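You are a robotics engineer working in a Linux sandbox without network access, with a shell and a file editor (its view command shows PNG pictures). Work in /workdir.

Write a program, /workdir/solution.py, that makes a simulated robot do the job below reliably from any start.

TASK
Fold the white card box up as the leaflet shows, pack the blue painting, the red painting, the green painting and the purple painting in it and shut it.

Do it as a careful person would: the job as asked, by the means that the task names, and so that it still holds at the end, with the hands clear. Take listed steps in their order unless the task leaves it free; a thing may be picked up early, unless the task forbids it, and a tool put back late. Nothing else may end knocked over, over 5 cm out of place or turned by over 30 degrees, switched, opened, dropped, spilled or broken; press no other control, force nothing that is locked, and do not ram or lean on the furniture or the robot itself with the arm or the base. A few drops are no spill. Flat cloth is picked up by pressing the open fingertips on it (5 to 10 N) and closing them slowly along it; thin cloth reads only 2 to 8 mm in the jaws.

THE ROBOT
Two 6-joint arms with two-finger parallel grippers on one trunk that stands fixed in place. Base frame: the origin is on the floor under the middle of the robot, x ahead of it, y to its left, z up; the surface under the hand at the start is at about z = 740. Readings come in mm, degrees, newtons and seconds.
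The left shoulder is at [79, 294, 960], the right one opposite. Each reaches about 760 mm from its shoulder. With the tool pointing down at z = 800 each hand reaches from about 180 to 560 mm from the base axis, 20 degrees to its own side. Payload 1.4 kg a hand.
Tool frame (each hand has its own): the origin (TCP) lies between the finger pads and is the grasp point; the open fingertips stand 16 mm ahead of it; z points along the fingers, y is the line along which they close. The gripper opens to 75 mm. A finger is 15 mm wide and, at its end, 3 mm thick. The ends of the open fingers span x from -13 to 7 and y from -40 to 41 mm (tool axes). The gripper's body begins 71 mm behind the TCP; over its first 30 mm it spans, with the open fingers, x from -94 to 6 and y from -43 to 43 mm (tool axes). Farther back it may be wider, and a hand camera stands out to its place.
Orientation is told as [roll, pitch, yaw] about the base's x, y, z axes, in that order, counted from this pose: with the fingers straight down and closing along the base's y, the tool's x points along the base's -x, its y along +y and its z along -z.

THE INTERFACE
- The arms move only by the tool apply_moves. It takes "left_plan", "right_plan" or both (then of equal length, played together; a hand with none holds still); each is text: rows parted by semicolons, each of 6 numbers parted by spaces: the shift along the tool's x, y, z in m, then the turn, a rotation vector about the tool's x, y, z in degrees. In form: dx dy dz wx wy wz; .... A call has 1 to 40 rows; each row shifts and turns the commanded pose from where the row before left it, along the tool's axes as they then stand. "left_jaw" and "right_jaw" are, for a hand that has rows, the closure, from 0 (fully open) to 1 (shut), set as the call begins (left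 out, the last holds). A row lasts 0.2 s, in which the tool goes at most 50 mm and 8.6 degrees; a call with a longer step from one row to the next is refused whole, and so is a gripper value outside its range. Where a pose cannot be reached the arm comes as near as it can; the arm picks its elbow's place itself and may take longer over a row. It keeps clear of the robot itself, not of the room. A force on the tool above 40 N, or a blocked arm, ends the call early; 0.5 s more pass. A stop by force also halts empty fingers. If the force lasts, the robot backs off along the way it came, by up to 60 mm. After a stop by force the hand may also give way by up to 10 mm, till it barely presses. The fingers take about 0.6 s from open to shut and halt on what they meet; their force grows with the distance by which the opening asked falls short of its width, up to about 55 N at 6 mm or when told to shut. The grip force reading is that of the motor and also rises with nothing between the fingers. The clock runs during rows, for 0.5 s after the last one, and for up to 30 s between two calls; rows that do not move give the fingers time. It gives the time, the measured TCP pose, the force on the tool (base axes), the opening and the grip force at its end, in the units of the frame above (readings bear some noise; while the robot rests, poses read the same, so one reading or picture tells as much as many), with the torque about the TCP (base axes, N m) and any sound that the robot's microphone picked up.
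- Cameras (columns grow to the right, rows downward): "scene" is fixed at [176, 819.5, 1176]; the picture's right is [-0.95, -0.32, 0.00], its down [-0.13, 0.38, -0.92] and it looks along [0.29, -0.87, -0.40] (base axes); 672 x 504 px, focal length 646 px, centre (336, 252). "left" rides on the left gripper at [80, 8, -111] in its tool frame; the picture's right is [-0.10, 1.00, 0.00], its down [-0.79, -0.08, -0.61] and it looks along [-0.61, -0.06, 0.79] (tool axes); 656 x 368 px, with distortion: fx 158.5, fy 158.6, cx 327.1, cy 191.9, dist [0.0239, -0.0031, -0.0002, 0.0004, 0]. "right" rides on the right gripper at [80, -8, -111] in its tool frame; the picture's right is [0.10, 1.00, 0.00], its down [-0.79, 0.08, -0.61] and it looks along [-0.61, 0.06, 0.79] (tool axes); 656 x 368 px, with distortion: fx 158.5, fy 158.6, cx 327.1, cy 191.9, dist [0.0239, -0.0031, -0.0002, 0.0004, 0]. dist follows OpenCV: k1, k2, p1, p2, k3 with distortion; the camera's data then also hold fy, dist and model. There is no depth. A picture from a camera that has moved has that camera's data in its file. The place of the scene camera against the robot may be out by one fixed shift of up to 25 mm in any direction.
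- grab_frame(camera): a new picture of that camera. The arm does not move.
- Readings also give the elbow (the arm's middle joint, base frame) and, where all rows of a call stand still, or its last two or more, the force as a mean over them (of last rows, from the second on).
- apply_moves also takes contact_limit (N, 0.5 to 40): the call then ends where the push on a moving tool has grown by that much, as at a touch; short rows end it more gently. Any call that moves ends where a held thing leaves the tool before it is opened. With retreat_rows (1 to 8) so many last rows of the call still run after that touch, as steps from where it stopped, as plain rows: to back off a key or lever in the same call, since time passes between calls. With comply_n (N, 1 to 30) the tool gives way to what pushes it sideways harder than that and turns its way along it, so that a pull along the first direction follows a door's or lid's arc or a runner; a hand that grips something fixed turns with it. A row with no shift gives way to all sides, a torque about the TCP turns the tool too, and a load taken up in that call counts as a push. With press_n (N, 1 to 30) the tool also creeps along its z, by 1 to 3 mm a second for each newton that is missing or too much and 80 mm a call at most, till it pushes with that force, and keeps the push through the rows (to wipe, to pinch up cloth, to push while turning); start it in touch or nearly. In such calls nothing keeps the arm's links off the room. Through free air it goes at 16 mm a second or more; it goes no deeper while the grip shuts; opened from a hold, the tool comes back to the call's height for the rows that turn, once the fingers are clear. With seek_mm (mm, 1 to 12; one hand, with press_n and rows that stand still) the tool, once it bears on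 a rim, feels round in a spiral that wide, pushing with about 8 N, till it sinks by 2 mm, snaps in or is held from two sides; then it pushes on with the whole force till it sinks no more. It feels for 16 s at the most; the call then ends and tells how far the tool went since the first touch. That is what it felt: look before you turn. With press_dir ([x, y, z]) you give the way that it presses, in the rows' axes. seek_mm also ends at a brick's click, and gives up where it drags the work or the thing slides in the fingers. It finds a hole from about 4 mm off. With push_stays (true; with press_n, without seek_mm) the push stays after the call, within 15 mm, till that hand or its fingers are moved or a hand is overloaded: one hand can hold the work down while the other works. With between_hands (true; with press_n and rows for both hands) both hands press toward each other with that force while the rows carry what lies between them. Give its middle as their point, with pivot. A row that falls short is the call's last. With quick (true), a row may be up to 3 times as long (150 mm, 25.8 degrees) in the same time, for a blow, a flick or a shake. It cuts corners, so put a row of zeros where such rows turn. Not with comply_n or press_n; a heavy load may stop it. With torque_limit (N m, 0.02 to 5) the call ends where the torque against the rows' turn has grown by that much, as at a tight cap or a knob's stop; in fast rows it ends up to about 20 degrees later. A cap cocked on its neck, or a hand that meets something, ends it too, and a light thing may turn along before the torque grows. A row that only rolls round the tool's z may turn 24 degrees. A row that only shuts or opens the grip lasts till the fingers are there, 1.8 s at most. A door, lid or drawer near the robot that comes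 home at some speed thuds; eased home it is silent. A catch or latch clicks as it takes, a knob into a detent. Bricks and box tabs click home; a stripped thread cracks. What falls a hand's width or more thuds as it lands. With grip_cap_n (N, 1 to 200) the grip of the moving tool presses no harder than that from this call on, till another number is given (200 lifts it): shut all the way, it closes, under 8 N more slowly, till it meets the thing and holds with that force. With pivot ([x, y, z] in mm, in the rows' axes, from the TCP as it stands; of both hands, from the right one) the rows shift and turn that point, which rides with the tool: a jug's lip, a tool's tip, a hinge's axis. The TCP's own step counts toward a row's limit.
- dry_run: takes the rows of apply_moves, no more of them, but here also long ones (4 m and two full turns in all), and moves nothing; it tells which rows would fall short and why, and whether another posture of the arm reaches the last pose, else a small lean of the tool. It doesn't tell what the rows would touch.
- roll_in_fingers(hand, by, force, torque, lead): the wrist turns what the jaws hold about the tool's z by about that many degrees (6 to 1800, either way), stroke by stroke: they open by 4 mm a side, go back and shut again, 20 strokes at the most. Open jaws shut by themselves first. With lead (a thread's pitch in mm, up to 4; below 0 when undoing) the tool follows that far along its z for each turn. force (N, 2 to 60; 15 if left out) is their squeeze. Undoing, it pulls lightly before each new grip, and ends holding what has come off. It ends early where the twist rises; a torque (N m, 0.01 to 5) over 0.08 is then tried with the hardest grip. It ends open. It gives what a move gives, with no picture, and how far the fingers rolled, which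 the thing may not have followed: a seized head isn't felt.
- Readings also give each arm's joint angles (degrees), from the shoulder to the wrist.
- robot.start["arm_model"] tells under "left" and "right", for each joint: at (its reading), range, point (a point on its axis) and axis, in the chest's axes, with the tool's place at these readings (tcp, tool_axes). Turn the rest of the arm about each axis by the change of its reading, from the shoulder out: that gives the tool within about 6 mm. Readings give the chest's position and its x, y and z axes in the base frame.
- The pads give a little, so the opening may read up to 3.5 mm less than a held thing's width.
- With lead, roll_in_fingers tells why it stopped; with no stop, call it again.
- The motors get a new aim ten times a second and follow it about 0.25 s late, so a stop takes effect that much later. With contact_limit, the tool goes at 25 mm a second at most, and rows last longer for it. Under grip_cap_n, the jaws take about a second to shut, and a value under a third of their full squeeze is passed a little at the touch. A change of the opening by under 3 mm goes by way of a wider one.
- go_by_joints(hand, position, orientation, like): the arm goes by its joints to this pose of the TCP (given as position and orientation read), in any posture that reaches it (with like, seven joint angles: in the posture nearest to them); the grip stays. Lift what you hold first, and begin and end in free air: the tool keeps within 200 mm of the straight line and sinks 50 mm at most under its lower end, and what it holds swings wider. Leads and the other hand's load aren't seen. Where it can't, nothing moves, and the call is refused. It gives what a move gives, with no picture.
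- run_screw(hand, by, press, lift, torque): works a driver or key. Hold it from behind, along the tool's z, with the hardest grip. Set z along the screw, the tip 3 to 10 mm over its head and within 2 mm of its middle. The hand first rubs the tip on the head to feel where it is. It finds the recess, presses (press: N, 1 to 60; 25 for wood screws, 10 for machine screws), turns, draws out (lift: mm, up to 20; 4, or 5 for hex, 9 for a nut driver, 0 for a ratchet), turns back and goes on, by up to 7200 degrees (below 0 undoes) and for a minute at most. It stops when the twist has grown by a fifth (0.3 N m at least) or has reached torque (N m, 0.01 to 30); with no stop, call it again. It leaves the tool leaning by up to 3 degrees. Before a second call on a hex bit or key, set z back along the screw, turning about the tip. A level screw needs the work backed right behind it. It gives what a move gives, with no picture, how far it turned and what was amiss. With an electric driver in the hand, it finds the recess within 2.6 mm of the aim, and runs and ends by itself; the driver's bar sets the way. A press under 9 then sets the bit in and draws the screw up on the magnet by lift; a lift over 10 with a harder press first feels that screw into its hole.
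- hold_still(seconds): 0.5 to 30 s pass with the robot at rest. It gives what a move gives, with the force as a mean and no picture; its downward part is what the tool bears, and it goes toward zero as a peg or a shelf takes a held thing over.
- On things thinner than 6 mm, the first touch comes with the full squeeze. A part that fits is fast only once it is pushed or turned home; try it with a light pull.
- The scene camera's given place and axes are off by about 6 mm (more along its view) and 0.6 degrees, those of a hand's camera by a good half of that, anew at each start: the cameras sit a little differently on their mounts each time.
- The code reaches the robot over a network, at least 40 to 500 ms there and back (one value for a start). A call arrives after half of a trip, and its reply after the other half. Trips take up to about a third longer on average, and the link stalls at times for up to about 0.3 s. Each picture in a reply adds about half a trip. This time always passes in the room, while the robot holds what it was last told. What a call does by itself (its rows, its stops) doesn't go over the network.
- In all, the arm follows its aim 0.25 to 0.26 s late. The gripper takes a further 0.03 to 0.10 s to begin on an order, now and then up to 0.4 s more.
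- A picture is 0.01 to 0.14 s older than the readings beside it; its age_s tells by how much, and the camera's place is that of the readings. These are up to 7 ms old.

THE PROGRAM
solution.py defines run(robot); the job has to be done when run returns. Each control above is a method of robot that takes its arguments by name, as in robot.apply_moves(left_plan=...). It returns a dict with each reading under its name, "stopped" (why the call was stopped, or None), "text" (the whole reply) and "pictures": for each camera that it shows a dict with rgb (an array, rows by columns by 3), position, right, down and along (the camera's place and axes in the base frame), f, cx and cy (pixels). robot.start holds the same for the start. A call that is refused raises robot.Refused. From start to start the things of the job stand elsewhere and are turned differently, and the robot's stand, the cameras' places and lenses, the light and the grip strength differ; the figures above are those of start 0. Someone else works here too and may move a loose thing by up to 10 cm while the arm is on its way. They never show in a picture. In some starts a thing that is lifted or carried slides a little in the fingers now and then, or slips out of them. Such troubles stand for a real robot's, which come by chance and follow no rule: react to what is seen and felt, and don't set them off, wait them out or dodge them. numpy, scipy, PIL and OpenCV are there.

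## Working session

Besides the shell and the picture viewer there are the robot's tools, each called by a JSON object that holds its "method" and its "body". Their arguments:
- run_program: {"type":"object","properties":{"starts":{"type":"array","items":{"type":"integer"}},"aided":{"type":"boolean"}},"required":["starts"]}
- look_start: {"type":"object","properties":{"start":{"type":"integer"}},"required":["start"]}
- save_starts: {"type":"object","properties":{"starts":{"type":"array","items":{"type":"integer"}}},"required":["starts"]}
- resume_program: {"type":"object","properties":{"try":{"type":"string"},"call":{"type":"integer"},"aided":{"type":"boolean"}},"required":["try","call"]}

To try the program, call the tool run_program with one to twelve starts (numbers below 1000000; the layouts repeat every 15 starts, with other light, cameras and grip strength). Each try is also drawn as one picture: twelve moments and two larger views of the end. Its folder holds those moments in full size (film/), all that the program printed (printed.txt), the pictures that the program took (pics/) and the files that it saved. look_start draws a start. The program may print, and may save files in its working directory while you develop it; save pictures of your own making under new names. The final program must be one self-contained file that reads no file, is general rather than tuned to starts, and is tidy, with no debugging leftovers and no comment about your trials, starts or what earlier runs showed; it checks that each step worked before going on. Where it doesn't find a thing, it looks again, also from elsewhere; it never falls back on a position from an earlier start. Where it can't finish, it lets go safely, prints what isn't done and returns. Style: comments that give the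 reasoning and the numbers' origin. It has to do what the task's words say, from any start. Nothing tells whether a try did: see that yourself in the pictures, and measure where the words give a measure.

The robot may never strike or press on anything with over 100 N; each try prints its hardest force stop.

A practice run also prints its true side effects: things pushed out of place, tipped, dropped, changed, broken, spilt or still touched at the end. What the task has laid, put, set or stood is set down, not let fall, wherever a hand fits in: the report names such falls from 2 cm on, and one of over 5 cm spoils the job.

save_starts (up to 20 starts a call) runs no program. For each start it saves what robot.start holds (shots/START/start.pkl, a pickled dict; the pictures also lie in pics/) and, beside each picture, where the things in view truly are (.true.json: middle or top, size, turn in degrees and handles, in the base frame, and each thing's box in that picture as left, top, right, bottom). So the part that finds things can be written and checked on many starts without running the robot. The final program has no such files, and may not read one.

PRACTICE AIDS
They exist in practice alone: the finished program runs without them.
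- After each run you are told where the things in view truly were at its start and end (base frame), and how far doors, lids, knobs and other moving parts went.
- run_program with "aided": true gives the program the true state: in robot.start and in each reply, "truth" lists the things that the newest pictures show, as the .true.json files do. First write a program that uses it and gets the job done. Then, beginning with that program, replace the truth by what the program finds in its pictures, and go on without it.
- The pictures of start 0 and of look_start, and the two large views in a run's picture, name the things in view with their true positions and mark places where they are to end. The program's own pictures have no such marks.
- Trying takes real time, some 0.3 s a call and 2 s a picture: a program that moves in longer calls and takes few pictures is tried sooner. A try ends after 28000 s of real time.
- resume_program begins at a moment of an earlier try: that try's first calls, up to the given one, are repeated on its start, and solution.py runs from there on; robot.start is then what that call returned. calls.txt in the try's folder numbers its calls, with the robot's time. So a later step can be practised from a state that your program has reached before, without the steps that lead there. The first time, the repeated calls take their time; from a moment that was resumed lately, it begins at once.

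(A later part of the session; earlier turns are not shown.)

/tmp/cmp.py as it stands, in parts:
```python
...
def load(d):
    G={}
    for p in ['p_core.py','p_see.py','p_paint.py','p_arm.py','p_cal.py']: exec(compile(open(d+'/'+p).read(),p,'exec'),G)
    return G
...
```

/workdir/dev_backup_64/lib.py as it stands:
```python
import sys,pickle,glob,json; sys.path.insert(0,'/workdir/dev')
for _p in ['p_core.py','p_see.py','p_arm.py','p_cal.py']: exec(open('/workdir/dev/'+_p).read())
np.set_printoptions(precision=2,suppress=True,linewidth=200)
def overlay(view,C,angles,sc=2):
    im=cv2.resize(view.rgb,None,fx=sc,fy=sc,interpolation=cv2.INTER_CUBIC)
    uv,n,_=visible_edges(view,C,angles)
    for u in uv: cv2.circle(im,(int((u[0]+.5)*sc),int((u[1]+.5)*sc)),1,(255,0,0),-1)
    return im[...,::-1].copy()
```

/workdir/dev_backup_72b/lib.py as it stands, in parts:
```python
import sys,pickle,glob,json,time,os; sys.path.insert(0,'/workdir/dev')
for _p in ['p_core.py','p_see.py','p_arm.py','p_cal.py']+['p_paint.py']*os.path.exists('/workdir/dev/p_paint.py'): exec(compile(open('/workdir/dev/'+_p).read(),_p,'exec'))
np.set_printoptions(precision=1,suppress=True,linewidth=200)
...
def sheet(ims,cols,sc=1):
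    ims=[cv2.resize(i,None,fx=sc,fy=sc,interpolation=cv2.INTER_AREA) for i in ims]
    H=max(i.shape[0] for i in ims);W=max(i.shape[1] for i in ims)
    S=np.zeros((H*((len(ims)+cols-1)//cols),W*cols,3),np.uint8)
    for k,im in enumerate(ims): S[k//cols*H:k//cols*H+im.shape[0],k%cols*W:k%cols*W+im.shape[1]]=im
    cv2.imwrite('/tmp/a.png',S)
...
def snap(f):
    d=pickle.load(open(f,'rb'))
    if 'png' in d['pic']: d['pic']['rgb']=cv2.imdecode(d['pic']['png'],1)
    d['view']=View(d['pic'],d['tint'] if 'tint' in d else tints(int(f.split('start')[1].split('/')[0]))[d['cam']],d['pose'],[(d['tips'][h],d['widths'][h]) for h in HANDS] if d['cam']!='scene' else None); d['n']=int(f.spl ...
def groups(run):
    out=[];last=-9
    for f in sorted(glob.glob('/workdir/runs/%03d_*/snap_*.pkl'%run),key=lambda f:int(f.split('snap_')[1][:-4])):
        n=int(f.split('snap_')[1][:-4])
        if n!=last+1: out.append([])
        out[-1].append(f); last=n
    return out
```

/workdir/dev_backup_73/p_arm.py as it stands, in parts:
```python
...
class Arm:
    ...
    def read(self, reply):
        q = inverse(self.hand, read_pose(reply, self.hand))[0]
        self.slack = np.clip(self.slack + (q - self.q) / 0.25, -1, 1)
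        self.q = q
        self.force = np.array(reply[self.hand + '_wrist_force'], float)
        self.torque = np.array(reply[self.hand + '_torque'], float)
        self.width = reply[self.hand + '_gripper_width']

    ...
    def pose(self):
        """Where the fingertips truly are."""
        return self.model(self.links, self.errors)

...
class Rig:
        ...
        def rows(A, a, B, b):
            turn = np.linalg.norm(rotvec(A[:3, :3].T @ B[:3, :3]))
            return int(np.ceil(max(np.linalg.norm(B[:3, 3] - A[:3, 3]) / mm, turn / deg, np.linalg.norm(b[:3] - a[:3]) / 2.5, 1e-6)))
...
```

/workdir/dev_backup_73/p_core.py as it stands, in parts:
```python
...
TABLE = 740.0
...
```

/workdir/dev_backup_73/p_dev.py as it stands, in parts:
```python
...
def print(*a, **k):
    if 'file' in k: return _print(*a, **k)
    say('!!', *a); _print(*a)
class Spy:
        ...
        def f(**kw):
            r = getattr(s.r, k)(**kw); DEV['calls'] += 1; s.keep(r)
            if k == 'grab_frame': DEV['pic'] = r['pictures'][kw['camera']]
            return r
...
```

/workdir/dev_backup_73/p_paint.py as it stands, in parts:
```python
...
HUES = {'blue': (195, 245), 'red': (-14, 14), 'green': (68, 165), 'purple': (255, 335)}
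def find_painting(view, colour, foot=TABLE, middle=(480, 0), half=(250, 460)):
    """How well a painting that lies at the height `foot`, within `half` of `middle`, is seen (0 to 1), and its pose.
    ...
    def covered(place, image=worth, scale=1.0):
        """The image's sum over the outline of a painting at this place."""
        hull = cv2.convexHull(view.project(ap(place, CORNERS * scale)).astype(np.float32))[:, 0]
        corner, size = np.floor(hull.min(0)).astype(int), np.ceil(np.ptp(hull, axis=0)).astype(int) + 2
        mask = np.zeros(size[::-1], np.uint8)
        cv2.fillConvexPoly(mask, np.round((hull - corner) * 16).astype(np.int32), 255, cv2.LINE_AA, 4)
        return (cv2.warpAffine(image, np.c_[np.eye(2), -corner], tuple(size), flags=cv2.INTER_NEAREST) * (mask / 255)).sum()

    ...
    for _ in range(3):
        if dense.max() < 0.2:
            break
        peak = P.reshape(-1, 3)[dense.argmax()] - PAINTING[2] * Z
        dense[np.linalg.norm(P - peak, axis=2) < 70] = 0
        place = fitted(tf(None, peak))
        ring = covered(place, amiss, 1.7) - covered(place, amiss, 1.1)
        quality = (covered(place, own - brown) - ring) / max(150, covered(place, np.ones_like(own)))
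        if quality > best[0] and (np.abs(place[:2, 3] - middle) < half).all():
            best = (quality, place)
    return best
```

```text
truly, at the end (base frame, mm): white card box middle [415.0, -1.0, 741.0], turned -90.0 degrees; blue painting middle [413.0, 31.0, 751.0], turned 0.0 degrees; white card box inside top [416.0, -1.0, 743.0], turned -90.0 degrees; red painting middle [338.0, -341.0, 748.0], turned 0.0 degrees; green painting middle [444.0, 349.0, 748.0], turned 0.0 degrees; purple painting middle [445.0, -343.0, 748.0], turned 180.0 degrees; gold roller middle [426.0, 529.0, 761.0], turned 37.0 degrees; white card box right side middle [414.0, -93.0, 763.0], turned to 88.5 degrees (shut 90.0, open 0.0); white card box right front ear middle [349.0, -66.0, 764.0], turned to 89.5 degrees (shut 90.0, open 0.0); yellow divider middle [423.0, -625.0, 785.0], turned -90.0 degrees; silver roller middle [491.0, 540.0, 761.0], turned 8.0 degrees; white card box right back ear middle [480.0, -69.0, 764.0], turned to 90.1 degrees (shut 90.0, open 0.0); roller rest middle [496.0, 540.0, 746.0], turned -90.0 degrees; red divider middle [465.0, -625.0, 785.0], turned -90.0 degrees; white card box wall top middle [349.0, -1.0, 785.0], turned to 80.2 degrees (shut 90.0, open 0.0); white card box right lid wing middle [553.0, -87.0, 827.0], turned to 97.7 degrees (shut 90.0, open 0.0)
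truly, parts that move: white card box right front ear turns from 90 (shut) to 0 (open) degrees: -0 at the start, -36.5 to 164 on the way, 89.5 at the end; white card box right side turns from 90 (shut) to 0 (open) degrees: 0 at the start, -0.1 to 149.1 on the way, 88.5 at the end; white card box inner wall turns from 90 (shut) to 0 (open) degrees: 0 at the start, -0.4 to 109 on the way, 98.8 at the end; white card box wall top turns from 90 (shut) to 0 (open) degrees: -0 at the start, -0.9 to 97.2 on the way, 80.2 at the end; white card box front wall turns from 90 (shut) to 0 (open) degrees: -0 at the start, -2 to 91.1 on the way, 89.4 at the end; white card box right back ear turns from 90 (shut) to 0 (open) degrees: 0 at the start, -36.4 to 165.7 on the way, 90.1 at the end; white card box left front ear turns from 90 (shut) to 0 (open) degrees: -0 at the start, -31.8 to 162.9 on the way, 89.5 at the end; white card box back wall turns from 90 (shut) to 0 (open) degrees: -0 at the start, -1.4 to 90.6 on the way, 37.1 at the end
Trying again, as the blue painting is not in the fingers.
Trying again, as the card slipped off the fingertip.
Trying again, as the red painting is not where it was.
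Trying again, as the red painting is not where it was.
Trying again, as the red painting is not where it was.
Trying again, as the red painting is not where it was.
Trying again, as the red painting is not where it was.
Trying again, as the red painting is not where it was.
Trying again, as the red painting is not where it was.
Trying again, as the red painting is not where it was.
Trying again, as the red painting is not where it was.

start 41: the program ran to its end; ended at 1391 s after 650 calls; force stops 0; side effects: none; picture: runs/073_start41/film.png
truly, at the start (base frame, mm): white card box middle [419.0, 59.0, 741.0], turned -93.0 degrees; blue painting middle [480.0, 423.0, 748.0], turned 13.0 degrees; white card box inside top [421.0, 59.0, 743.0], turned -93.0 degrees; red painting middle [381.0, -156.0, 748.0], turned -24.0 degrees; green painting middle [660.0, 245.0, 748.0], turned 160.0 degrees; purple painting middle [558.0, -181.0, 748.0], turned 65.0 degrees; yellow divider middle [373.0, -525.0, 785.0], turned -90.0 degrees; white card box left front ear middle [332.0, 176.0, 741.0], turned to -0.0 degrees (shut 90.0, open 0.0); red divider middle [415.0, -525.0, 785.0], turned -90.0 degrees; white card box left side middle [424.0, 172.0, 741.0], turned to 0.0 degrees (shut 90.0, open 0.0); blue divider middle [455.0, -525.0, 785.0], turned -90.0 degrees; white card box wall top middle [304.0, 64.0, 741.0], turned to -0.0 degrees (shut 90.0, open 0.0); white card box front wall middle [329.0, 63.0, 741.0], turned to -0.0 degrees (shut 90.0, open 0.0); white card box inner wall middle [279.0, 66.0, 741.0], turned to 0.0 degrees (shut 90.0, open 0.0); divider rack middle [456.0, -525.0, 751.0], turned -90.0 degrees; red divider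 middle [497.0, -525.0, 785.0], turned -90.0 degrees
truly, at the end (base frame, mm): white card box middle [406.0, -44.0, 741.0], turned -1.0 degrees; yellow divider middle [373.0, -525.0, 785.0], turned -90.0 degrees; red divider middle [415.0, -525.0, 785.0], turned -90.0 degrees; blue divider middle [455.0, -525.0, 785.0], turned -90.0 degrees; divider rack middle [456.0, -525.0, 751.0], turned -90.0 degrees; red divider middle [497.0, -525.0, 785.0], turned -90.0 degrees; gold roller middle [376.0, 629.0, 761.0], turned 37.0 degrees; white card box left front ear middle [341.0, -109.0, 763.0], turned to 89.5 degrees (shut 90.0, open 0.0); yellow divider middle [539.0, -525.0, 785.0], turned -90.0 degrees; white card box wall top middle [405.0, -110.0, 785.0], turned to 90.5 degrees (shut 90.0, open 0.0); white card box front wall middle [405.0, -114.0, 763.0], turned to 89.3 degrees (shut 90.0, open 0.0); white card box inner wall middle [405.0, -106.0, 763.0], turned to 88.6 degrees (shut 90.0, open 0.0); silver roller middle [441.0, 640.0, 761.0], turned 8.0 degrees; roller rest middle [446.0, 640.0, 746.0], turned -90.0 degrees; white card box left side middle [314.0, -43.0, 763.0], turned to 89.6 degrees (shut 90.0, open 0.0); hand wheel middle [514.0, 640.0, 769.0], turned 180.0 degrees
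truly, parts that move: white card box left front ear turns from 90 (shut) to 0 (open) degrees: -0 at the start, -58.4 to 162.9 on the way, 89.5 at the end; white card box left side turns from 90 (shut) to 0 (open) degrees: 0 at the start, 0 to 155.4 on the way, 89.6 at the end; white card box wall top turns from 90 (shut) to 0 (open) degrees: -0 at the start, -0.8 to 98.5 on the way, 90.5 at the end; white card box front wall turns from 90 (shut) to 0 (open) degrees: -0 at the start, -1.4 to 90.9 on the way, 89.3 at the end; white card box inner wall turns from 90 (shut) to 0 (open) degrees: 0 at the start, -0.4 to 110.9 on the way, 88.6 at the end; white card box left back ear turns from 90 (shut) to 0 (open) degrees: 0 at the start, -58.3 to 166.1 on the way, 89.4 at the end; white card box back wall turns from 90 (shut) to 0 (open) degrees: -0 at the start, -2.4 to 90.6 on the way, 88.7 at the end; white card box right side turns from 90 (shut) to 0 (open) degrees: 0 at the start, 0 to 148 on the way, 89.1 at the end
The box is folded, packed and shut.

start 43: the program ran to its end; ended at 1226 s after 651 calls; force stops 0; side effects: none; picture: runs/073_start43/film.png
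truly, at the start (base frame, mm): white card box middle [405.0, -11.0, 741.0], turned -105.0 degrees; blue painting middle [413.0, 195.0, 748.0], turned -118.0 degrees; white card box inside top [407.0, -11.0, 743.0], turned -105.0 degrees; red painting middle [397.0, -276.0, 748.0], turned 41.0 degrees; green painting middle [638.0, 208.0, 748.0], turned 61.0 degrees; purple painting middle [588.0, -276.0, 748.0], turned 140.0 degrees; white card box right side middle [376.0, -120.0, 741.0], turned to 0.0 degrees (shut 90.0, open 0.0); white card box right front ear middle [287.0, -96.0, 741.0], turned to -0.0 degrees (shut 90.0, open 0.0); white card box right back ear middle [463.0, -143.0, 741.0], turned to 0.0 degrees (shut 90.0, open 0.0); gold roller middle [326.0, 529.0, 761.0], turned 37.0 degrees; silver roller middle [391.0, 540.0, 761.0], turned 8.0 degrees; roller rest middle [396.0, 540.0, 746.0], turned -90.0 degrees; white card box front wall middle [318.0, 12.0, 741.0], turned to -0.0 degrees (shut 90.0, open 0.0); white card box right lid wing middle [552.0, -157.0, 741.0], turned to 0.0 degrees (shut 90.0, open 0.0); white card box back wall middle [493.0, -34.0, 741.0], turned to -0.0 degrees (shut 90.0, open 0.0); white card box wall top middle [294.0, 19.0, 741.0], turned to -0.0 degrees (shut 90.0, open 0.0)
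truly, at the end (base frame, mm): white card box middle [409.0, -47.0, 741.0], turned -2.0 degrees; white card box inside top [409.0, -46.0, 743.0], turned -2.0 degrees; gold roller middle [326.0, 529.0, 761.0], turned 37.0 degrees; silver roller middle [391.0, 540.0, 761.0], turned 8.0 degrees; roller rest middle [396.0, 540.0, 746.0], turned -90.0 degrees; hand wheel middle [464.0, 540.0, 769.0], turned 180.0 degrees; yellow divider middle [323.0, -625.0, 785.0], turned -90.0 degrees; red divider middle [365.0, -625.0, 785.0], turned -90.0 degrees; blue divider middle [405.0, -625.0, 785.0], turned -90.0 degrees; white card box left front ear middle [342.0, -111.0, 763.0], turned to 89.5 degrees (shut 90.0, open 0.0); red divider middle [447.0, -625.0, 785.0], turned -90.0 degrees; white card box wall top middle [407.0, -113.0, 785.0], turned to 82.3 degrees (shut 90.0, open 0.0); divider rack middle [406.0, -625.0, 751.0], turned -90.0 degrees; white card box front wall middle [407.0, -117.0, 763.0], turned to 89.4 degrees (shut 90.0, open 0.0); white card box inner wall middle [407.0, -110.0, 764.0], turned to 96.6 degrees (shut 90.0, open 0.0); yellow divider middle [489.0, -625.0, 785.0], turned -90.0 degrees
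truly, parts that move: white card box right side turns from 90 (shut) to 0 (open) degrees: 0 at the start, -0.1 to 152.2 on the way, 88.5 at the end; white card box right front ear turns from 90 (shut) to 0 (open) degrees: -0 at the start, -48.2 to 162.6 on the way, 89.5 at the end; white card box right back ear turns from 90 (shut) to 0 (open) degrees: 0 at the start, -48.1 to 165.7 on the way, 89.4 at the end; white card box front wall turns from 90 (shut) to 0 (open) degrees: -0 at the start, -3.3 to 91 on the way, 89.4 at the end; white card box right lid wing turns from 90 (shut) to 0 (open) degrees: 0 at the start, -0.1 to 172 on the way, 96.8 at the end; white card box back wall turns from 90 (shut) to 0 (open) degrees: -0 at the start, -2.2 to 90.7 on the way, 87.6 at the end; white card box wall top turns from 90 (shut) to 0 (open) degrees: -0 at the start, -0.6 to 98.1 on the way, 82.3 at the end; white card box left side turns from 90 (shut) to 0 (open) degrees: 0 at the start, -0.1 to 147.3 on the way, 89.7 at the end
The box is folded, packed and shut.

start 44: the program ran to its end; ended at 1181 s after 649 calls; force stops 0; side effects: none; picture: runs/073_start44/film.png
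truly, at the start (base frame, mm): white card box middle [401.0, 11.0, 741.0], turned -97.0 degrees; blue painting middle [395.0, 281.0, 748.0], turned -84.0 degrees; white card box inside top [403.0, 11.0, 743.0], turned -97.0 degrees; red painting middle [284.0, -218.0, 748.0], turned -170.0 degrees; green painting middle [282.0, 236.0, 748.0], turned 124.0 degrees; purple painting middle [444.0, -189.0, 748.0], turned -126.0 degrees; white card box left front ear middle [324.0, 135.0, 741.0], turned to -0.0 degrees (shut 90.0, open 0.0); white card box wall top middle [287.0, 26.0, 741.0], turned to -0.0 degrees (shut 90.0, open 0.0); white card box front wall middle [311.0, 23.0, 741.0], turned to -0.0 degrees (shut 90.0, open 0.0); white card box inner wall middle [263.0, 29.0, 741.0], turned to 0.0 degrees (shut 90.0, open 0.0); white card box left side middle [416.0, 123.0, 741.0], turned to 0.0 degrees (shut 90.0, open 0.0); white card box right front ear middle [295.0, -89.0, 741.0], turned to -0.0 degrees (shut 90.0, open 0.0); white card box right side middle [387.0, -101.0, 741.0], turned to 0.0 degrees (shut 90.0, open 0.0); white card box right back ear middle [476.0, -113.0, 741.0], turned to 0.0 degrees (shut 90.0, open 0.0); white card box left back ear middle [506.0, 111.0, 741.0], turned to 0.0 degrees (shut 90.0, open 0.0); white card box back wall middle [491.0, -1.0, 741.0], turned to -0.0 degrees (shut 90.0, open 0.0)
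truly, at the end (base frame, mm): white card box middle [407.0, -38.0, 741.0], turned 0.0 degrees; white card box inside top [407.0, -37.0, 743.0], turned 0.0 degrees; yellow divider middle [323.0, -575.0, 785.0], turned -90.0 degrees; red divider middle [365.0, -575.0, 785.0], turned -90.0 degrees; gold roller middle [326.0, 579.0, 761.0], turned 37.0 degrees; blue divider middle [405.0, -575.0, 785.0], turned -90.0 degrees; silver roller middle [391.0, 590.0, 761.0], turned 8.0 degrees; red divider middle [447.0, -575.0, 785.0], turned -90.0 degrees; divider rack middle [406.0, -575.0, 751.0], turned -90.0 degrees; roller rest middle [396.0, 590.0, 746.0], turned -90.0 degrees; yellow divider middle [489.0, -575.0, 785.0], turned -90.0 degrees; hand wheel middle [464.0, 590.0, 769.0], turned 180.0 degrees; white card box left front ear middle [342.0, -104.0, 763.0], turned to 89.5 degrees (shut 90.0, open 0.0); white card box wall top middle [406.0, -105.0, 785.0], turned to 84.0 degrees (shut 90.0, open 0.0); white card box front wall middle [406.0, -108.0, 763.0], turned to 89.3 degrees (shut 90.0, open 0.0); white card box inner wall middle [406.0, -101.0, 764.0], turned to 95.2 degrees (shut 90.0, open 0.0)
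truly, parts that move: white card box left front ear turns from 90 (shut) to 0 (open) degrees: -0 at the start, -36.8 to 162.7 on the way, 89.5 at the end; white card box wall top turns from 90 (shut) to 0 (open) degrees: -0 at the start, -0.9 to 98.4 on the way, 84 at the end; white card box front wall turns from 90 (shut) to 0 (open) degrees: -0 at the start, -2.5 to 91.3 on the way, 89.3 at the end; white card box inner wall turns from 90 (shut) to 0 (open) degrees: 0 at the start, -0.3 to 111.4 on the way, 95.2 at the end; white card box left side turns from 90 (shut) to 0 (open) degrees: 0 at the start, -0.1 to 149.2 on the way, 88.8 at the end; white card box right front ear turns from 90 (shut) to 0 (open) degrees: -0 at the start, -31.9 to 162.8 on the way, 89.5 at the end; white card box right side turns from 90 (shut) to 0 (open) degrees: 0 at the start, 0 to 147.9 on the way, 88.6 at the end; white card box right back ear turns from 90 (shut) to 0 (open) degrees: 0 at the start, -31.9 to 164.9 on the way, 89.3 at the end
The box is folded, packed and shut.
```

```bash
cd /workdir/dev; grep -n 'PAINT\|!!' ../runs/073_start39/log.txt | tail -22 | cut -c1-150; ls ../runs/073_start39/snap_* | tail -4
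```

```text
720:#731 PAINT purple 0.78 [450 -346 740] 0 err [5. -3.] 0
723:#736 PAINT red 0.57 [334 -348 740] 178 err [-4. -7.] -2
724:#736 PAINT red 0.46 [343 -344 740] -2 err [5. -3.] -2
726:#738 PAINT red 0.13 [341 -344 740] 0 err [3. -3.] 0
727:!! Trying again, as the red painting is not where it was.
734:#746 PAINT green 0.71 [449 345 740] 2 err [5. -4.] 2
735:#746 PAINT purple 0.63 [442 -344 740] -176 err [-3. -1.] 4
736:#746 PAINT purple 0.78 [450 -346 740] 0 err [5. -3.] 0
739:#751 PAINT red 0.64 [330 -343 740] 158 err [-8. -2.] -22
740:#751 PAINT red 0.45 [342 -344 740] -2 err [4. -3.] -2
742:#753 PAINT red 0.09 [340 -345 740] 0 err [2. -4.] 0
743:!! Trying again, as the red painting is not where it was.
750:#761 PAINT green 0.72 [449 344 740] 2 err [5. -5.] 2
751:#761 PAINT purple 0.63 [441 -344 740] -168 err [-4. -1.] 12
752:#761 PAINT purple 0.76 [449 -347 740] 0 err [4. -4.] 0
755:#766 PAINT red 0.61 [330 -344 740] 162 err [-8. -3.] -18
756:#766 PAINT red 0.45 [343 -344 740] -2 err [5. -3.] -2
758:#768 PAINT red 0.06 [340 -344 740] 0 err [2. -3.] 0
759:!! Trying again, as the red painting is not where it was.
766:#776 PAINT green 0.70 [449 344 740] 0 err [5. -5.] 0
767:#776 PAINT purple 0.64 [442 -344 740] 8 err [-3. -1.] 8
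768:#776 PAINT purple 0.74 [449 -346 740] 0 err [4. -3.] 0
../runs/073_start39/snap_773.pkl
../runs/073_start39/snap_774.pkl
../runs/073_start39/snap_775.pkl
../runs/073_start39/snap_776.pkl
```

```bash
cd /workdir/dev; grep -n 'PAINT red' ../runs/073_start39/log.txt | head -8 | cut -c1-120; cat > /tmp/p.py <<'EOF'
import sys; sys.path.insert(0,'/workdir/dev')
from lib import *
ims=[]
for a in sys.argv[2:]:
    r,s,c=map(int,a.split(':')); d=snap('/workdir/runs/%03d_start%d/snap_%03d.pkl'%(r,s,c)); view=d['view']; colour=sys.argv[1]
    hue, saturation, value = cv2.split(cv2.cvtColor(cv2.GaussianBlur(view.rgb, (0, 0), 0.7), cv2.COLOR_RGB2HSV))
    (low, high), free = HUES[colour], view.black == 0
    own = (((hue - low) % 360 < high - low) & (saturation > 0.22) & (value > 0.2 * view.level) & free)
    brown = (np.abs(hue - 36) < 16) & (saturation > 0.26) & (saturation < 0.65)
    dark=(value < 0.3 * view.level) & free
    im=np.clip(view.rgb,0,255).astype(np.uint8); m=np.dstack([own*255,brown*120,dark*255]).astype(np.uint8)
    print(view.level,view.tint)
    ims+=[im[60:300,170:490,::-1],m[60:300,170:490,::-1]]
sheet(ims,2,1.5)
EOF
python3 /tmp/p.py red 73:39:753
```

```text
27:#39 PAINT red 0.52 [352 -298 740] 92 err [2. -2.] -4
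28:#39 PAINT red 0.62 [355 -297 740] 96 err [5. -1.] 0
63:#72 PAINT red 0.60 [354 -297 740] 98 err [4. -1.] 2
82:#87 PAINT red 0.68 [354 -302 740] -82 err [4. -6.] 2
91:#96 PAINT red 0.40 [342 -345 740] 0 err [4. -4.] 0
148:#152 PAINT red 0.41 [340 -346 740] -2 err [2. -5.] -2
149:#152 PAINT red 0.31 [339 -345 740] -4 err [1. -4.] -4
615:#620 PAINT red 0.15 [342 -345 740] 0 err [4. -4.] 0
168.0 [1.  0.9 0.7]
```

View /tmp/a.png

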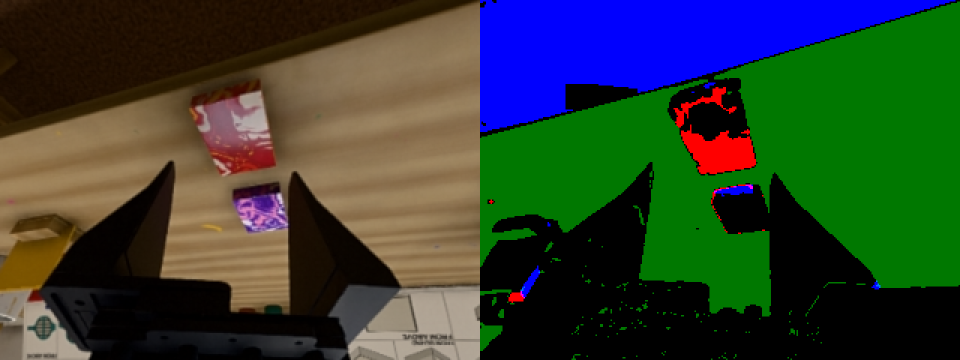

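```bash
cd /workdir/dev; cat > /tmp/feat.py <<'EOF'
import sys; sys.path.insert(0,'/workdir/dev')
from lib import *
import re,inspect
src=open('/workdir/dev/p_paint.py').read()
src=src.replace("        if quality > best[0] and","        A=max(150,covered(place,np.ones_like(own))); R=lambda im:(covered(place,im.astype(np.float32),1.7)-covered(place,im.astype(np.float32),1.1))/A; C=lambda im:covered(place,im.astype(np.float32))/A\n        wide=((hue-low+10)%360<high-low+14)&(saturation>0.12)&(value>0.12*view.level)&free\n        OUT.append((place,C(own),C(brown),R(own),R((value<0.3*view.level)&free),C(wide),R(wide),A,R(brown),R(free),C(free)))\n        if quality > best[0] and")
exec(src); rows=[]; k=int(sys.argv[1])
for D in sorted(glob.glob('/workdir/runs/07[23]_*'))[k::2]:
    log=open(D+'/log.txt').read(); used=sorted({int(c) for c in re.findall(r'#(\d+) PAINT',log)})[:26]
    allc=[int(f[-7:-4]) for f in sorted(glob.glob(D+'/snap_*.pkl'))]
    for c in sorted(set(used)|set(allc[16::9])):
        d=snap(D+'/snap_%03d.pkl'%c)
        for col in HUES:
            OUT=[]; t=d['truth'].get(col+' painting'); foot=TABLE if t is None else t['centre'][2]-8
            if foot>765: continue
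            find_painting(d['view'],col,foot,(480,0),(300,560))
            for P,*f in OUT: rows.append((D[-11:],c,col,d['tag'],P[:2,3],999 if t is None else np.linalg.norm(P[:2,3]-t['centre'][:2]),np.linalg.norm(P[:3,3]-d['view'].pose[:3,3]),f))
pickle.dump(rows,open('/tmp/feat%d.pkl'%k,'wb')); print(len(rows))
EOF
time (python3 /tmp/feat.py 0 & python3 /tmp/feat.py 1; wait)
```

```text
991
989
real	1m37.207s
user	3m4.542s
sys	0m3.448s
```

```bash
cd /workdir/dev; cat > /tmp/f2.py <<'EOF'
import pickle,numpy as np
np.set_printoptions(precision=2,suppress=True,linewidth=200)
R=sum((pickle.load(open('/tmp/feat%d.pkl'%k,'rb')) for k in (0,1)),[])
F=np.array([r[7] for r in R]); e=np.array([r[5] for r in R]); col=np.array([r[2] for r in R]); dist=np.array([r[6] for r in R]); tag=np.array([r[3] for r in R])
own,brown,ro,rd,wide,rw,A,rb,rf,cf=F.T
V={'old':own-brown-2*ro-0.4*rd,'nodark':own-brown-2*ro,'cap':own-brown-2*ro-np.minimum(0.4*rd,0.1),'wide':wide-brown-2*rw-0.4*rd,'widenodark':wide-brown-2*rw,'mix':(own+wide)/2-brown-2*ro-np.minimum(0.4*rd,0.1)}
for n,q in V.items():
    print(n)
    for c in ('blue','red','green','purple'):
        g=(col==c)&(e<15)&(dist<200)&(cf>0.9); b=(col==c)&(e>60)
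        print('  ',c,g.sum(),np.percentile(q[g],[0,2,10,50]),'bad',b.sum(),np.sort(q[b])[-6:])
q=V['nodark']
for i in np.argsort(-q*(e>60))[:14]: print(R[i][:4],np.round(R[i][4]),round(e[i]),round(dist[i]),F[i])
EOF
python3 /tmp/f2.py
```

```text
old
   blue 72 [0.5  0.59 0.75 0.81] bad 143 [0.28 0.29 0.37 0.45 0.55 0.57]
   red 81 [0.15 0.34 0.57 0.67] bad 166 [0.66 0.68 0.69 0.69 0.69 0.7 ]
   green 73 [0.2  0.36 0.59 0.71] bad 3 [-0.46  0.53  0.59]
   purple 74 [0.47 0.53 0.7  0.8 ] bad 1 [-0.19]
nodark
   blue 72 [0.55 0.66 0.76 0.82] bad 143 [0.37 0.47 0.54 0.55 0.57 0.75]
   red 81 [0.45 0.48 0.58 0.69] bad 166 [0.7  0.7  0.7  0.7  0.7  0.74]
   green 73 [0.4  0.46 0.61 0.76] bad 3 [-0.16  0.56  0.6 ]
   purple 74 [0.47 0.53 0.77 0.85] bad 1 [-0.19]
cap
   blue 72 [0.55 0.65 0.75 0.81] bad 143 [0.29 0.37 0.44 0.55 0.57 0.65]
   red 81 [0.35 0.42 0.57 0.67] bad 166 [0.66 0.68 0.69 0.69 0.69 0.7 ]
   green 73 [0.3  0.41 0.61 0.72] bad 3 [-0.26  0.53  0.59]
   purple 74 [0.47 0.53 0.74 0.81] bad 1 [-0.19]
wide
   blue 72 [0.57 0.72 0.82 0.88] bad 143 [0.24 0.25 0.26 0.36 0.56 0.58]
   red 81 [0.37 0.53 0.66 0.74] bad 166 [0.69 0.7  0.7  0.71 0.71 0.72]
   green 73 [-0.04  0.36  0.6   0.81] bad 3 [-0.55  0.62  0.67]
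   purple 74 [0.63 0.68 0.8  0.87] bad 1 [-0.15]
widenodark
   blue 72 [0.68 0.79 0.85 0.89] bad 143 [0.29 0.3  0.45 0.51 0.56 0.58]
   red 81 [0.66 0.66 0.67 0.77] bad 166 [0.72 0.72 0.73 0.73 0.73 0.74]
   green 73 [0.17 0.44 0.72 0.85] bad 3 [-0.25  0.64  0.68]
   purple 74 [0.63 0.74 0.86 0.9 ] bad 1 [-0.15]
mix
   blue 72 [0.62 0.73 0.79 0.85] bad 143 [0.32 0.43 0.56 0.58 0.61 0.77]
   red 81 [0.47 0.53 0.62 0.71] bad 166 [0.68 0.69 0.7  0.7  0.71 0.72]
   green 73 [0.35 0.53 0.7  0.78] bad 3 [-0.19  0.66  0.71]
   purple 74 [0.59 0.64 0.8  0.84] bad 1 [-0.15]
('073_start30', 103, 'blue', 'crack:sideR') [ 168. -517.] 939 512 [  0.75   0.     0.     0.77   0.99   0.24 761.6    1.24   1.94   1.  ]
('073_start33', 54, 'red', 'shift_painti') [ 518. -561.] 284 377 [   0.77    0.      0.01    0.14    0.79    0.03 1163.36    0.69    1.24    0.92]
('073_start35', 39, 'red', 'calibrate') [ 484. -551.] 463 417 [   0.73    0.01    0.01    0.      0.77    0.02 1267.63    0.58    1.57    0.99]
('073_start38', 41, 'red', 'calibrate') [ 563. -548.] 313 474 [  0.7    0.     0.     0.03   0.75   0.01 895.35   0.51   1.71   1.  ]
('073_start38', 39, 'red', 'calibrate') [ 563. -548.] 313 474 [  0.71   0.     0.     0.03   0.74   0.01 895.35   0.51   1.71   1.  ]
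('073_start38', 241, 'red', 'carry:432,-5') [ 564. -548.] 297 482 [  0.71   0.     0.     0.05   0.74   0.01 883.74   0.52   1.71   1.  ]
('072_start26', 258, 'red', 'carry:432,-5') [ 559. -554.] 200 475 [  0.7    0.     0.     0.15   0.74   0.01 907.6    0.52   1.72   1.  ]
('072_start20', 39, 'red', 'calibrate') [ 485. -551.] 463 421 [   0.73    0.01    0.01    0.1     0.77    0.02 1220.53    0.57    1.77    1.  ]
('072_start26', 39, 'red', 'calibrate') [ 564. -555.] 439 474 [  0.7    0.     0.     0.1    0.74   0.01 932.9    0.51   1.72   1.  ]
('073_start31', 257, 'red', 'carry:432,-5') [ 572. -546.] 307 481 [  0.69   0.     0.     0.23   0.73   0.   859.57   0.5    1.71   1.  ]
('073_start33', 605, 'red', 'shift_painti') [ 558. -590.] 333 429 [  0.69   0.     0.     0.06   0.73   0.   795.63   0.57   1.2    0.88]
('073_start41', 39, 'red', 'calibrate') [ 559. -553.] 435 471 [  0.68   0.     0.     0.07   0.73   0.01 948.24   0.54   1.73   1.  ]
('073_start31', 41, 'red', 'calibrate') [ 574. -548.] 443 481 [  0.68   0.     0.     0.21   0.73   0.01 882.93   0.5    1.72   1.  ]
('073_start31', 39, 'red', 'calibrate') [ 574. -548.] 443 481 [  0.68   0.     0.     0.19   0.73   0.   882.93   0.5    1.72   1.  ]
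```

```bash
cd /workdir/dev; cat >> /tmp/f2.py <<'EOF'
print('-----')
xy=np.array([r[4] for r in R]); inside=(np.abs(xy[:,1])<470)&(np.abs(xy[:,0]-480)<260)
V['mixcap']=V['mix']; V['w2']=wide-brown-2*ro-np.minimum(0.4*rd,0.1)
for n in ('old','cap','mix','w2'):
    q=V[n]; b=(e>60)&inside; g=(e<15)&(cf>0.9); print(n,np.sort(q[b])[-10:],'near',np.percentile(q[g&(dist<200)],[0,1,5]),'far',np.percentile(q[g&(dist>200)],[1,5,25,50]))
q=V['mix']
for i in np.argsort(-q*((e>60)&inside))[:10]: print(R[i][:4],np.round(R[i][4]),round(e[i]),round(dist[i]),F[i][:7])
b=(e>60)&(q>0.3)&~inside; print(np.sort(np.abs(xy[b,1]))[:12], np.sort(xy[b,0])[:5])
EOF
python3 /tmp/f2.py | sed -n '/-----/,$p'
```

```text
-----
old [0.01 0.12 0.14 0.18 0.2  0.21 0.26 0.31 0.36 0.39] near [0.15 0.31 0.55] far [0.29 0.44 0.62 0.73]
cap [0.04 0.12 0.14 0.18 0.25 0.25 0.26 0.31 0.36 0.39] near [0.3  0.4  0.56] far [0.3  0.45 0.63 0.73]
mix [0.2  0.25 0.25 0.25 0.27 0.27 0.28 0.33 0.38 0.4 ] near [0.35 0.5  0.62] far [0.4  0.52 0.68 0.77]
w2 [0.29 0.29 0.3  0.3  0.35 0.41 0.42 0.56 0.56 0.56] near [0.39 0.6  0.69] far [0.46 0.58 0.73 0.82]
('073_start31', 659, 'red', 'shift_painti') [427.  11.] 62 412 [   0.45    0.      0.      0.16    0.48    0.   2050.95]
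('072_start15', 626, 'red', 'shift_painti') [416.  18.] 62 370 [   0.46    0.      0.      0.24    0.51    0.   1700.31]
('073_start30', 650, 'red', 'shift_painti') [424.  25.] 69 421 [   0.4     0.      0.      0.23    0.45    0.   1591.3 ]
('073_start43', 600, 'red', 'shift_painti') [425.  31.] 77 420 [   0.34    0.      0.      0.2     0.39    0.   1105.42]
('073_start37', 582, 'red', 'shift_painti') [423.  33.] 71 422 [   0.36    0.      0.      0.39    0.4     0.   1031.7 ]
('072_start24', 627, 'red', 'shift_painti') [412.  32.] 66 452 [  0.37   0.01   0.01   0.34   0.41   0.02 874.92]
('073_start31', 46, 'red', 'shift_painti') [221.  16.] 237 425 [   0.36    0.      0.16    1.52    0.99    1.44 1972.23]
('073_start31', 46, 'red', 'shift_painti') [221.  22.] 241 420 [   0.36    0.      0.16    1.53    0.99    1.5  2032.2 ]
('073_start31', 46, 'red', 'shift_painti') [221.  22.] 241 420 [   0.36    0.      0.16    1.53    0.99    1.5  2032.2 ]
('072_start21', 589, 'blue', 'shift_painti') [433. -29.] 69 474 [   0.21    0.      0.      0.05    0.24    0.   2242.89]
[ 22.  28.  31. 217. 306. 317. 317. 378. 378. 486. 491. 491.] [151. 154. 158. 168. 169.]
```

```bash
cd /workdir/dev; for s in 30 32 33 35 37 38 44; do echo "== $s"; awk '/== .*roll_front/{p=1} /DONE lock_front/{p=0} p' ../runs/073_start$s/log.txt | grep -v 'LOOK\|pic\|^==' | tail -10 | head -8 | cut -c1-120 | sed 's/ roll_front//; s/TEXT.*heard/heard/'; done
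```

```text
== 30
#369 r[-8 -63 11] e[1 3 -8] F[2 2 -7] w10 back=4 box(388 -51 746 y5 t3)
#370 r[-6 -63 4] e[2 2 1] F[-1 0 20] w9 back=0 inner=100 top=80 box(388 -51 741 y5 t0)
 heard: click, click']
#371 r[-7 -63 3] e[0 2 -1] F[0 0 0] w9 
#372 r[-10 -62 5] e[-2 2 -1] F[0 -1 0] w22 inner=99
#373 r[-11 -62 57] e[-3 1 -3] F[1 -1 -1] w22 
#374 r[-11 -62 47] e[-3 0 1] F[-1 0 30] w4 
#375 r[-10 -61 72] e[-2 0 -3] F[0 0 -1] w4 
== 32
#362 r[-8 -64 14] e[0 2 -8] F[1 2 -6] w10 back=5 box(390 -47 747 y5 t4)
#363 r[-7 -64 3] e[1 1 -1] F[1 0 20] w9 top=80 inner=100 back=0 box(390 -47 741 y5 t0)
 heard: click, click']
#364 r[-8 -64 3] e[0 2 1] F[-1 -1 1] w9 
#365 r[-8 -62 3] e[0 3 0] F[-1 -1 0] w22 inner=99
#366 r[-9 -62 57] e[-1 2 -3] F[0 0 0] w22 
#367 r[-10 -59 45] e[-2 4 -2] F[0 -1 28] w4 sideR=89 top=91 inner=88
#368 r[-11 -59 71] e[-3 3 -3] F[0 0 -2] w4 
== 33
#372 r[-9 -64 12] e[0 2 -7] F[1 3 -7] w10 back=4 box(376 -46 746 y6 t4)
#373 r[-7 -65 4] e[1 1 1] F[-1 0 22] w9 inner=100 top=80 back=0 box(376 -47 741 y6 t0)
 heard: click, click']
#374 r[-8 -64 3] e[0 2 0] F[-2 -1 0] w9 
#375 r[-9 -63 4] e[-1 1 -1] F[0 0 0] w22 inner=99
#376 r[-10 -63 55] e[-2 2 -5] F[0 0 -2] w22 
#377 r[-12 -62 47] e[-4 0 0] F[-1 0 31] w4 inner=97 top=82
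#378 r[-10 -61 70] e[-2 2 -5] F[1 0 -1] w4 
== 35
#425 r[-8 -66 15] e[-2 1 -9] F[-1 2 -6] w11 back=5 inner=101 box(391 -42 748 y5 t5)
#426 r[-6 -67 2] e[1 0 -2] F[1 2 21] w9 back=1 top=80 inner=100 box(391 -42 741 y5 t0)
 heard: click, click']
#427 r[-7 -68 2] e[0 0 1] F[-3 0 0] w9 
#428 r[-3 -67 5] e[3 0 2] F[0 0 0] w22 inner=99
#429 r[-9 -69 56] e[-3 -2 -4] F[0 0 -2] w22 
#430 r[-7 -67 43] e[-2 -1 -4] F[0 0 28] w4 top=94 inner=85
#431 r[-7 -66 70] e[0 -1 -5] F[1 0 -1] w4 
== 37
#334 r[-8 -64 11] e[0 2 -7] F[0 2 -8] w10 inner=101 back=4 box(394 -47 746 y5 t4)
#335 r[-6 -64 1] e[1 2 -2] F[2 0 21] w9 top=80 back=0 box(394 -47 741 y5 t0)
 heard: click, click']
#336 r[-8 -64 2] e[-1 2 1] F[-3 -1 -2] w9 
#337 r[-7 -62 4] e[2 2 1] F[-1 -1 -1] w22 inner=99
#338 r[-9 -63 57] e[0 0 -3] F[1 1 -1] w22 
#339 r[-9 -60 45] e[-1 2 -2] F[1 0 27] w4 
#340 r[-8 -60 72] e[0 2 -2] F[1 0 1] w4 
== 38
#348 r[-8 -64 12] e[0 2 -9] F[1 2 -7] w10 back=4 box(387 -50 747 y4 t4)
#349 r[-6 -64 2] e[2 2 -2] F[0 -1 19] w9 back=0 box(387 -50 741 y4 t0)
 heard: click, click']
#350 r[-8 -63 2] e[0 2 0] F[-1 -1 1] w9 
#351 r[-7 -62 2] e[1 2 0] F[0 0 0] w22 inner=99
#352 r[-8 -62 56] e[0 1 -4] F[1 1 -1] w22 
#353 r[-8 -59 44] e[0 3 -3] F[1 0 27] w4 inner=89 top=90
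#354 r[-9 -59 70] e[-1 2 -4] F[0 0 -1] w4 
== 44
#335 r[-12 -65 17] e[-3 1 -5] F[0 2 -8] w11 inner=100 back=6 box(382 -42 749 y6 t6)
#336 r[-10 -64 2] e[-3 1 -1] F[0 1 19] w9 back=1 box(382 -43 741 y6 t0)
 heard: click, click']
#337 r[-11 -64 2] e[-4 2 1] F[0 0 0] w9 
#338 r[-11 -64 4] e[-3 1 0] F[0 0 -1] w22 
#339 r[-11 -63 60] e[-3 1 0] F[-1 0 -1] w22 
#340 r[-13 -61 44] e[-5 2 -2] F[1 0 27] w4 top=84 inner=95
#341 r[-11 -60 73] e[-3 2 -1] F[0 0 -1] w4 
```

```bash
cd /workdir/dev; for s in 30 32 33 39; do echo "== $s"; grep -B5 -m2 '!! Trying' ../runs/073_start$s/log.txt | grep -v 'TEXT\|hold ' | cut -c1-140; done; echo; for s in 30 31 32 33 35 36 37 38 41 43 44; do echo $s $(grep -c MOVED ../runs/073_start$s/log.txt) $(grep '^== #' ../runs/073_start$s/log.txt | awk '{print $5}' | sed 's/:.*//' | sort | uniq -c | awk '{printf "%s%s ",substr($2,1,7),$1}') $(tail -1 ../runs/073_start$s/log.txt | grep -o "'\(back\|lid\|flap\)': [0-9]*" | tr -d "' \n"); done
```

```text
== 30
#516 fold:flap r[30 158 6] e[-1 0 1] F[-2 -1 21] w0 
#517 fold:flap l[-1 270 13] e[-1 0 -1] F[0 -1 0] w30 
#518 fold:flap l[-5 274 8] e[-5 5 -2] F[1 1 5] w30 
#519 fold:flap l[-1 268 9] e[0 0 0] F[0 -1 0] w30 
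!! Trying again, as stopped in row 3 (left hand): the force on the tool passed its limit at 40 N (the readings are from after the stop); the
== 32
#427 fold:wingR l[-48 189 3] e[1 0 -2] F[0 -1 21] w0 
#428 fold:wingR r[117 195 14] e[-1 0 1] F[1 0 2] w30 
#429 fold:wingR r[118 193 9] e[0 -2 0] F[1 2 6] w29 
#430 fold:wingR r[107 193 10] e[0 0 0] F[0 -1 0] w30 
!! Trying again, as stopped in row 4 (right hand): the force on the tool passed its limit at 40 N (the readings are from after the stop); th
== 33
#60 shift_painti r[201 162 27] e[1 1 1] F[-1 -1 1] w72 
#61 shift_painti r[200 161 27] e[-2 -1 1] F[-2 4 -1] w72 
#62 shift_painti r[200 160 6] e[-2 -2 -1] F[1 1 1] w72 
#63 shift_painti r[200 158 3] e[-1 -3 -3] F[2 -4 1] w44 
#64 shift_painti r[200 160 31] e[-2 -2 -1] F[-1 4 0] w9 
!! Trying again, as the purple painting is not in the fingers.
== 39
#60 shift_painti l[-253 -259 59] e[1 0 1] F[-1 1 2] w72 r[397 53 184] e[0 2 3] F[-2 1 0] w60 
#61 PAINT blue 0.79 [400 321 740] -26 err [5. -4.] 0
#62 shift_painti l[-241 -258 22] e[0 0 -1] F[0 0 1] w72 blue(447 300 748 y-26 t0)
#63 shift_painti l[-241 -257 2] e[1 0 -1] F[1 -1 0] w72 
#64 shift_painti l[-241 -258 1] e[1 0 -2] F[0 0 1] w0 
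!! Trying again, as the blue painting is not in the fingers.
--
#140 crack:sideR l[-100 4 68] e[1 -2 -3] F[-8 -2 -1] w46 sideR=15 back=4 sideL=4 box(425 -5 766 y-108 t16)
#141 crack:sideR l[-47 -2 97] e[44 -7 -2] F[1 -1 -1] w44 sideR=2 back=0 sideL=1 box(426 -1 744 y-109 t2)
#142 crack:sideR l[-46 5 108] e[0 -1 -2] F[-2 -5 0] w44 
#143 crack:sideR r[111 -2 21] e[1 0 -2] F[0 -1 -1] w0 sideR=3 box(426 -1 741 y-109 t0)
#144 crack:sideR r[110 0 73] e[1 2 -1] F[0 1 -1] w0 
!! Trying again, as the card slipped off the fingertip.

30 0 calibra1 carry8 crack4 crease_1 drag1 fold7 heave3 raise_b1 recover1 roll_fr1 shift_p8 shut1 tuck4 back:87lid:96flap:84
31 2 calibra1 carry11 crack4 crease_1 drag1 fold5 heave2 raise_b1 recover1 roll_fr2 shift_p10 shut1 tuck4 back:89lid:94flap:86
32 2 calibra1 carry8 crack5 crease_1 fold7 heave2 raise_b1 recover1 roll_fr1 shift_p10 shut1 tuck4 back:87lid:96flap:84
33 0 calibra1 carry10 crack4 crease_1 drag1 fold5 heave2 raise_b1 recover1 roll_fr1 shift_p8 shut1 tuck4 back:88lid:95flap:85
35 1 calibra1 carry12 crack4 crease_1 drag1 fold7 heave3 raise_b1 roll_fr1 shift_p8 shut1 tuck4 flap:84lid:96back:87
36 0 calibra1 carry10 crack4 crease_1 drag1 fold5 heave2 raise_b1 roll_fr1 shift_p8 shut1 tuck4 back:88lid:95flap:85
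37 0 calibra1 carry8 crack4 crease_1 fold5 heave2 raise_b1 roll_fr1 shift_p8 shut1 tuck4 back:88lid:95flap:85
38 0 calibra1 carry10 crack4 crease_1 drag1 fold5 heave2 raise_b1 roll_fr1 shift_p7 shut1 tuck4 back:87lid:96flap:84
41 0 calibra1 carry10 crack4 crease_1 fold5 heave2 raise_b1 roll_fr1 shift_p7 shut1 tuck4 back:89lid:94flap:86
43 0 calibra1 carry8 crack4 crease_1 fold5 heave2 raise_b1 roll_fr1 shift_p8 shut1 tuck4 back:88lid:95flap:84
44 0 calibra1 carry10 crack4 crease_1 fold5 heave2 raise_b1 roll_fr1 shift_p8 shut1 tuck4 back:87lid:96flap:84
```

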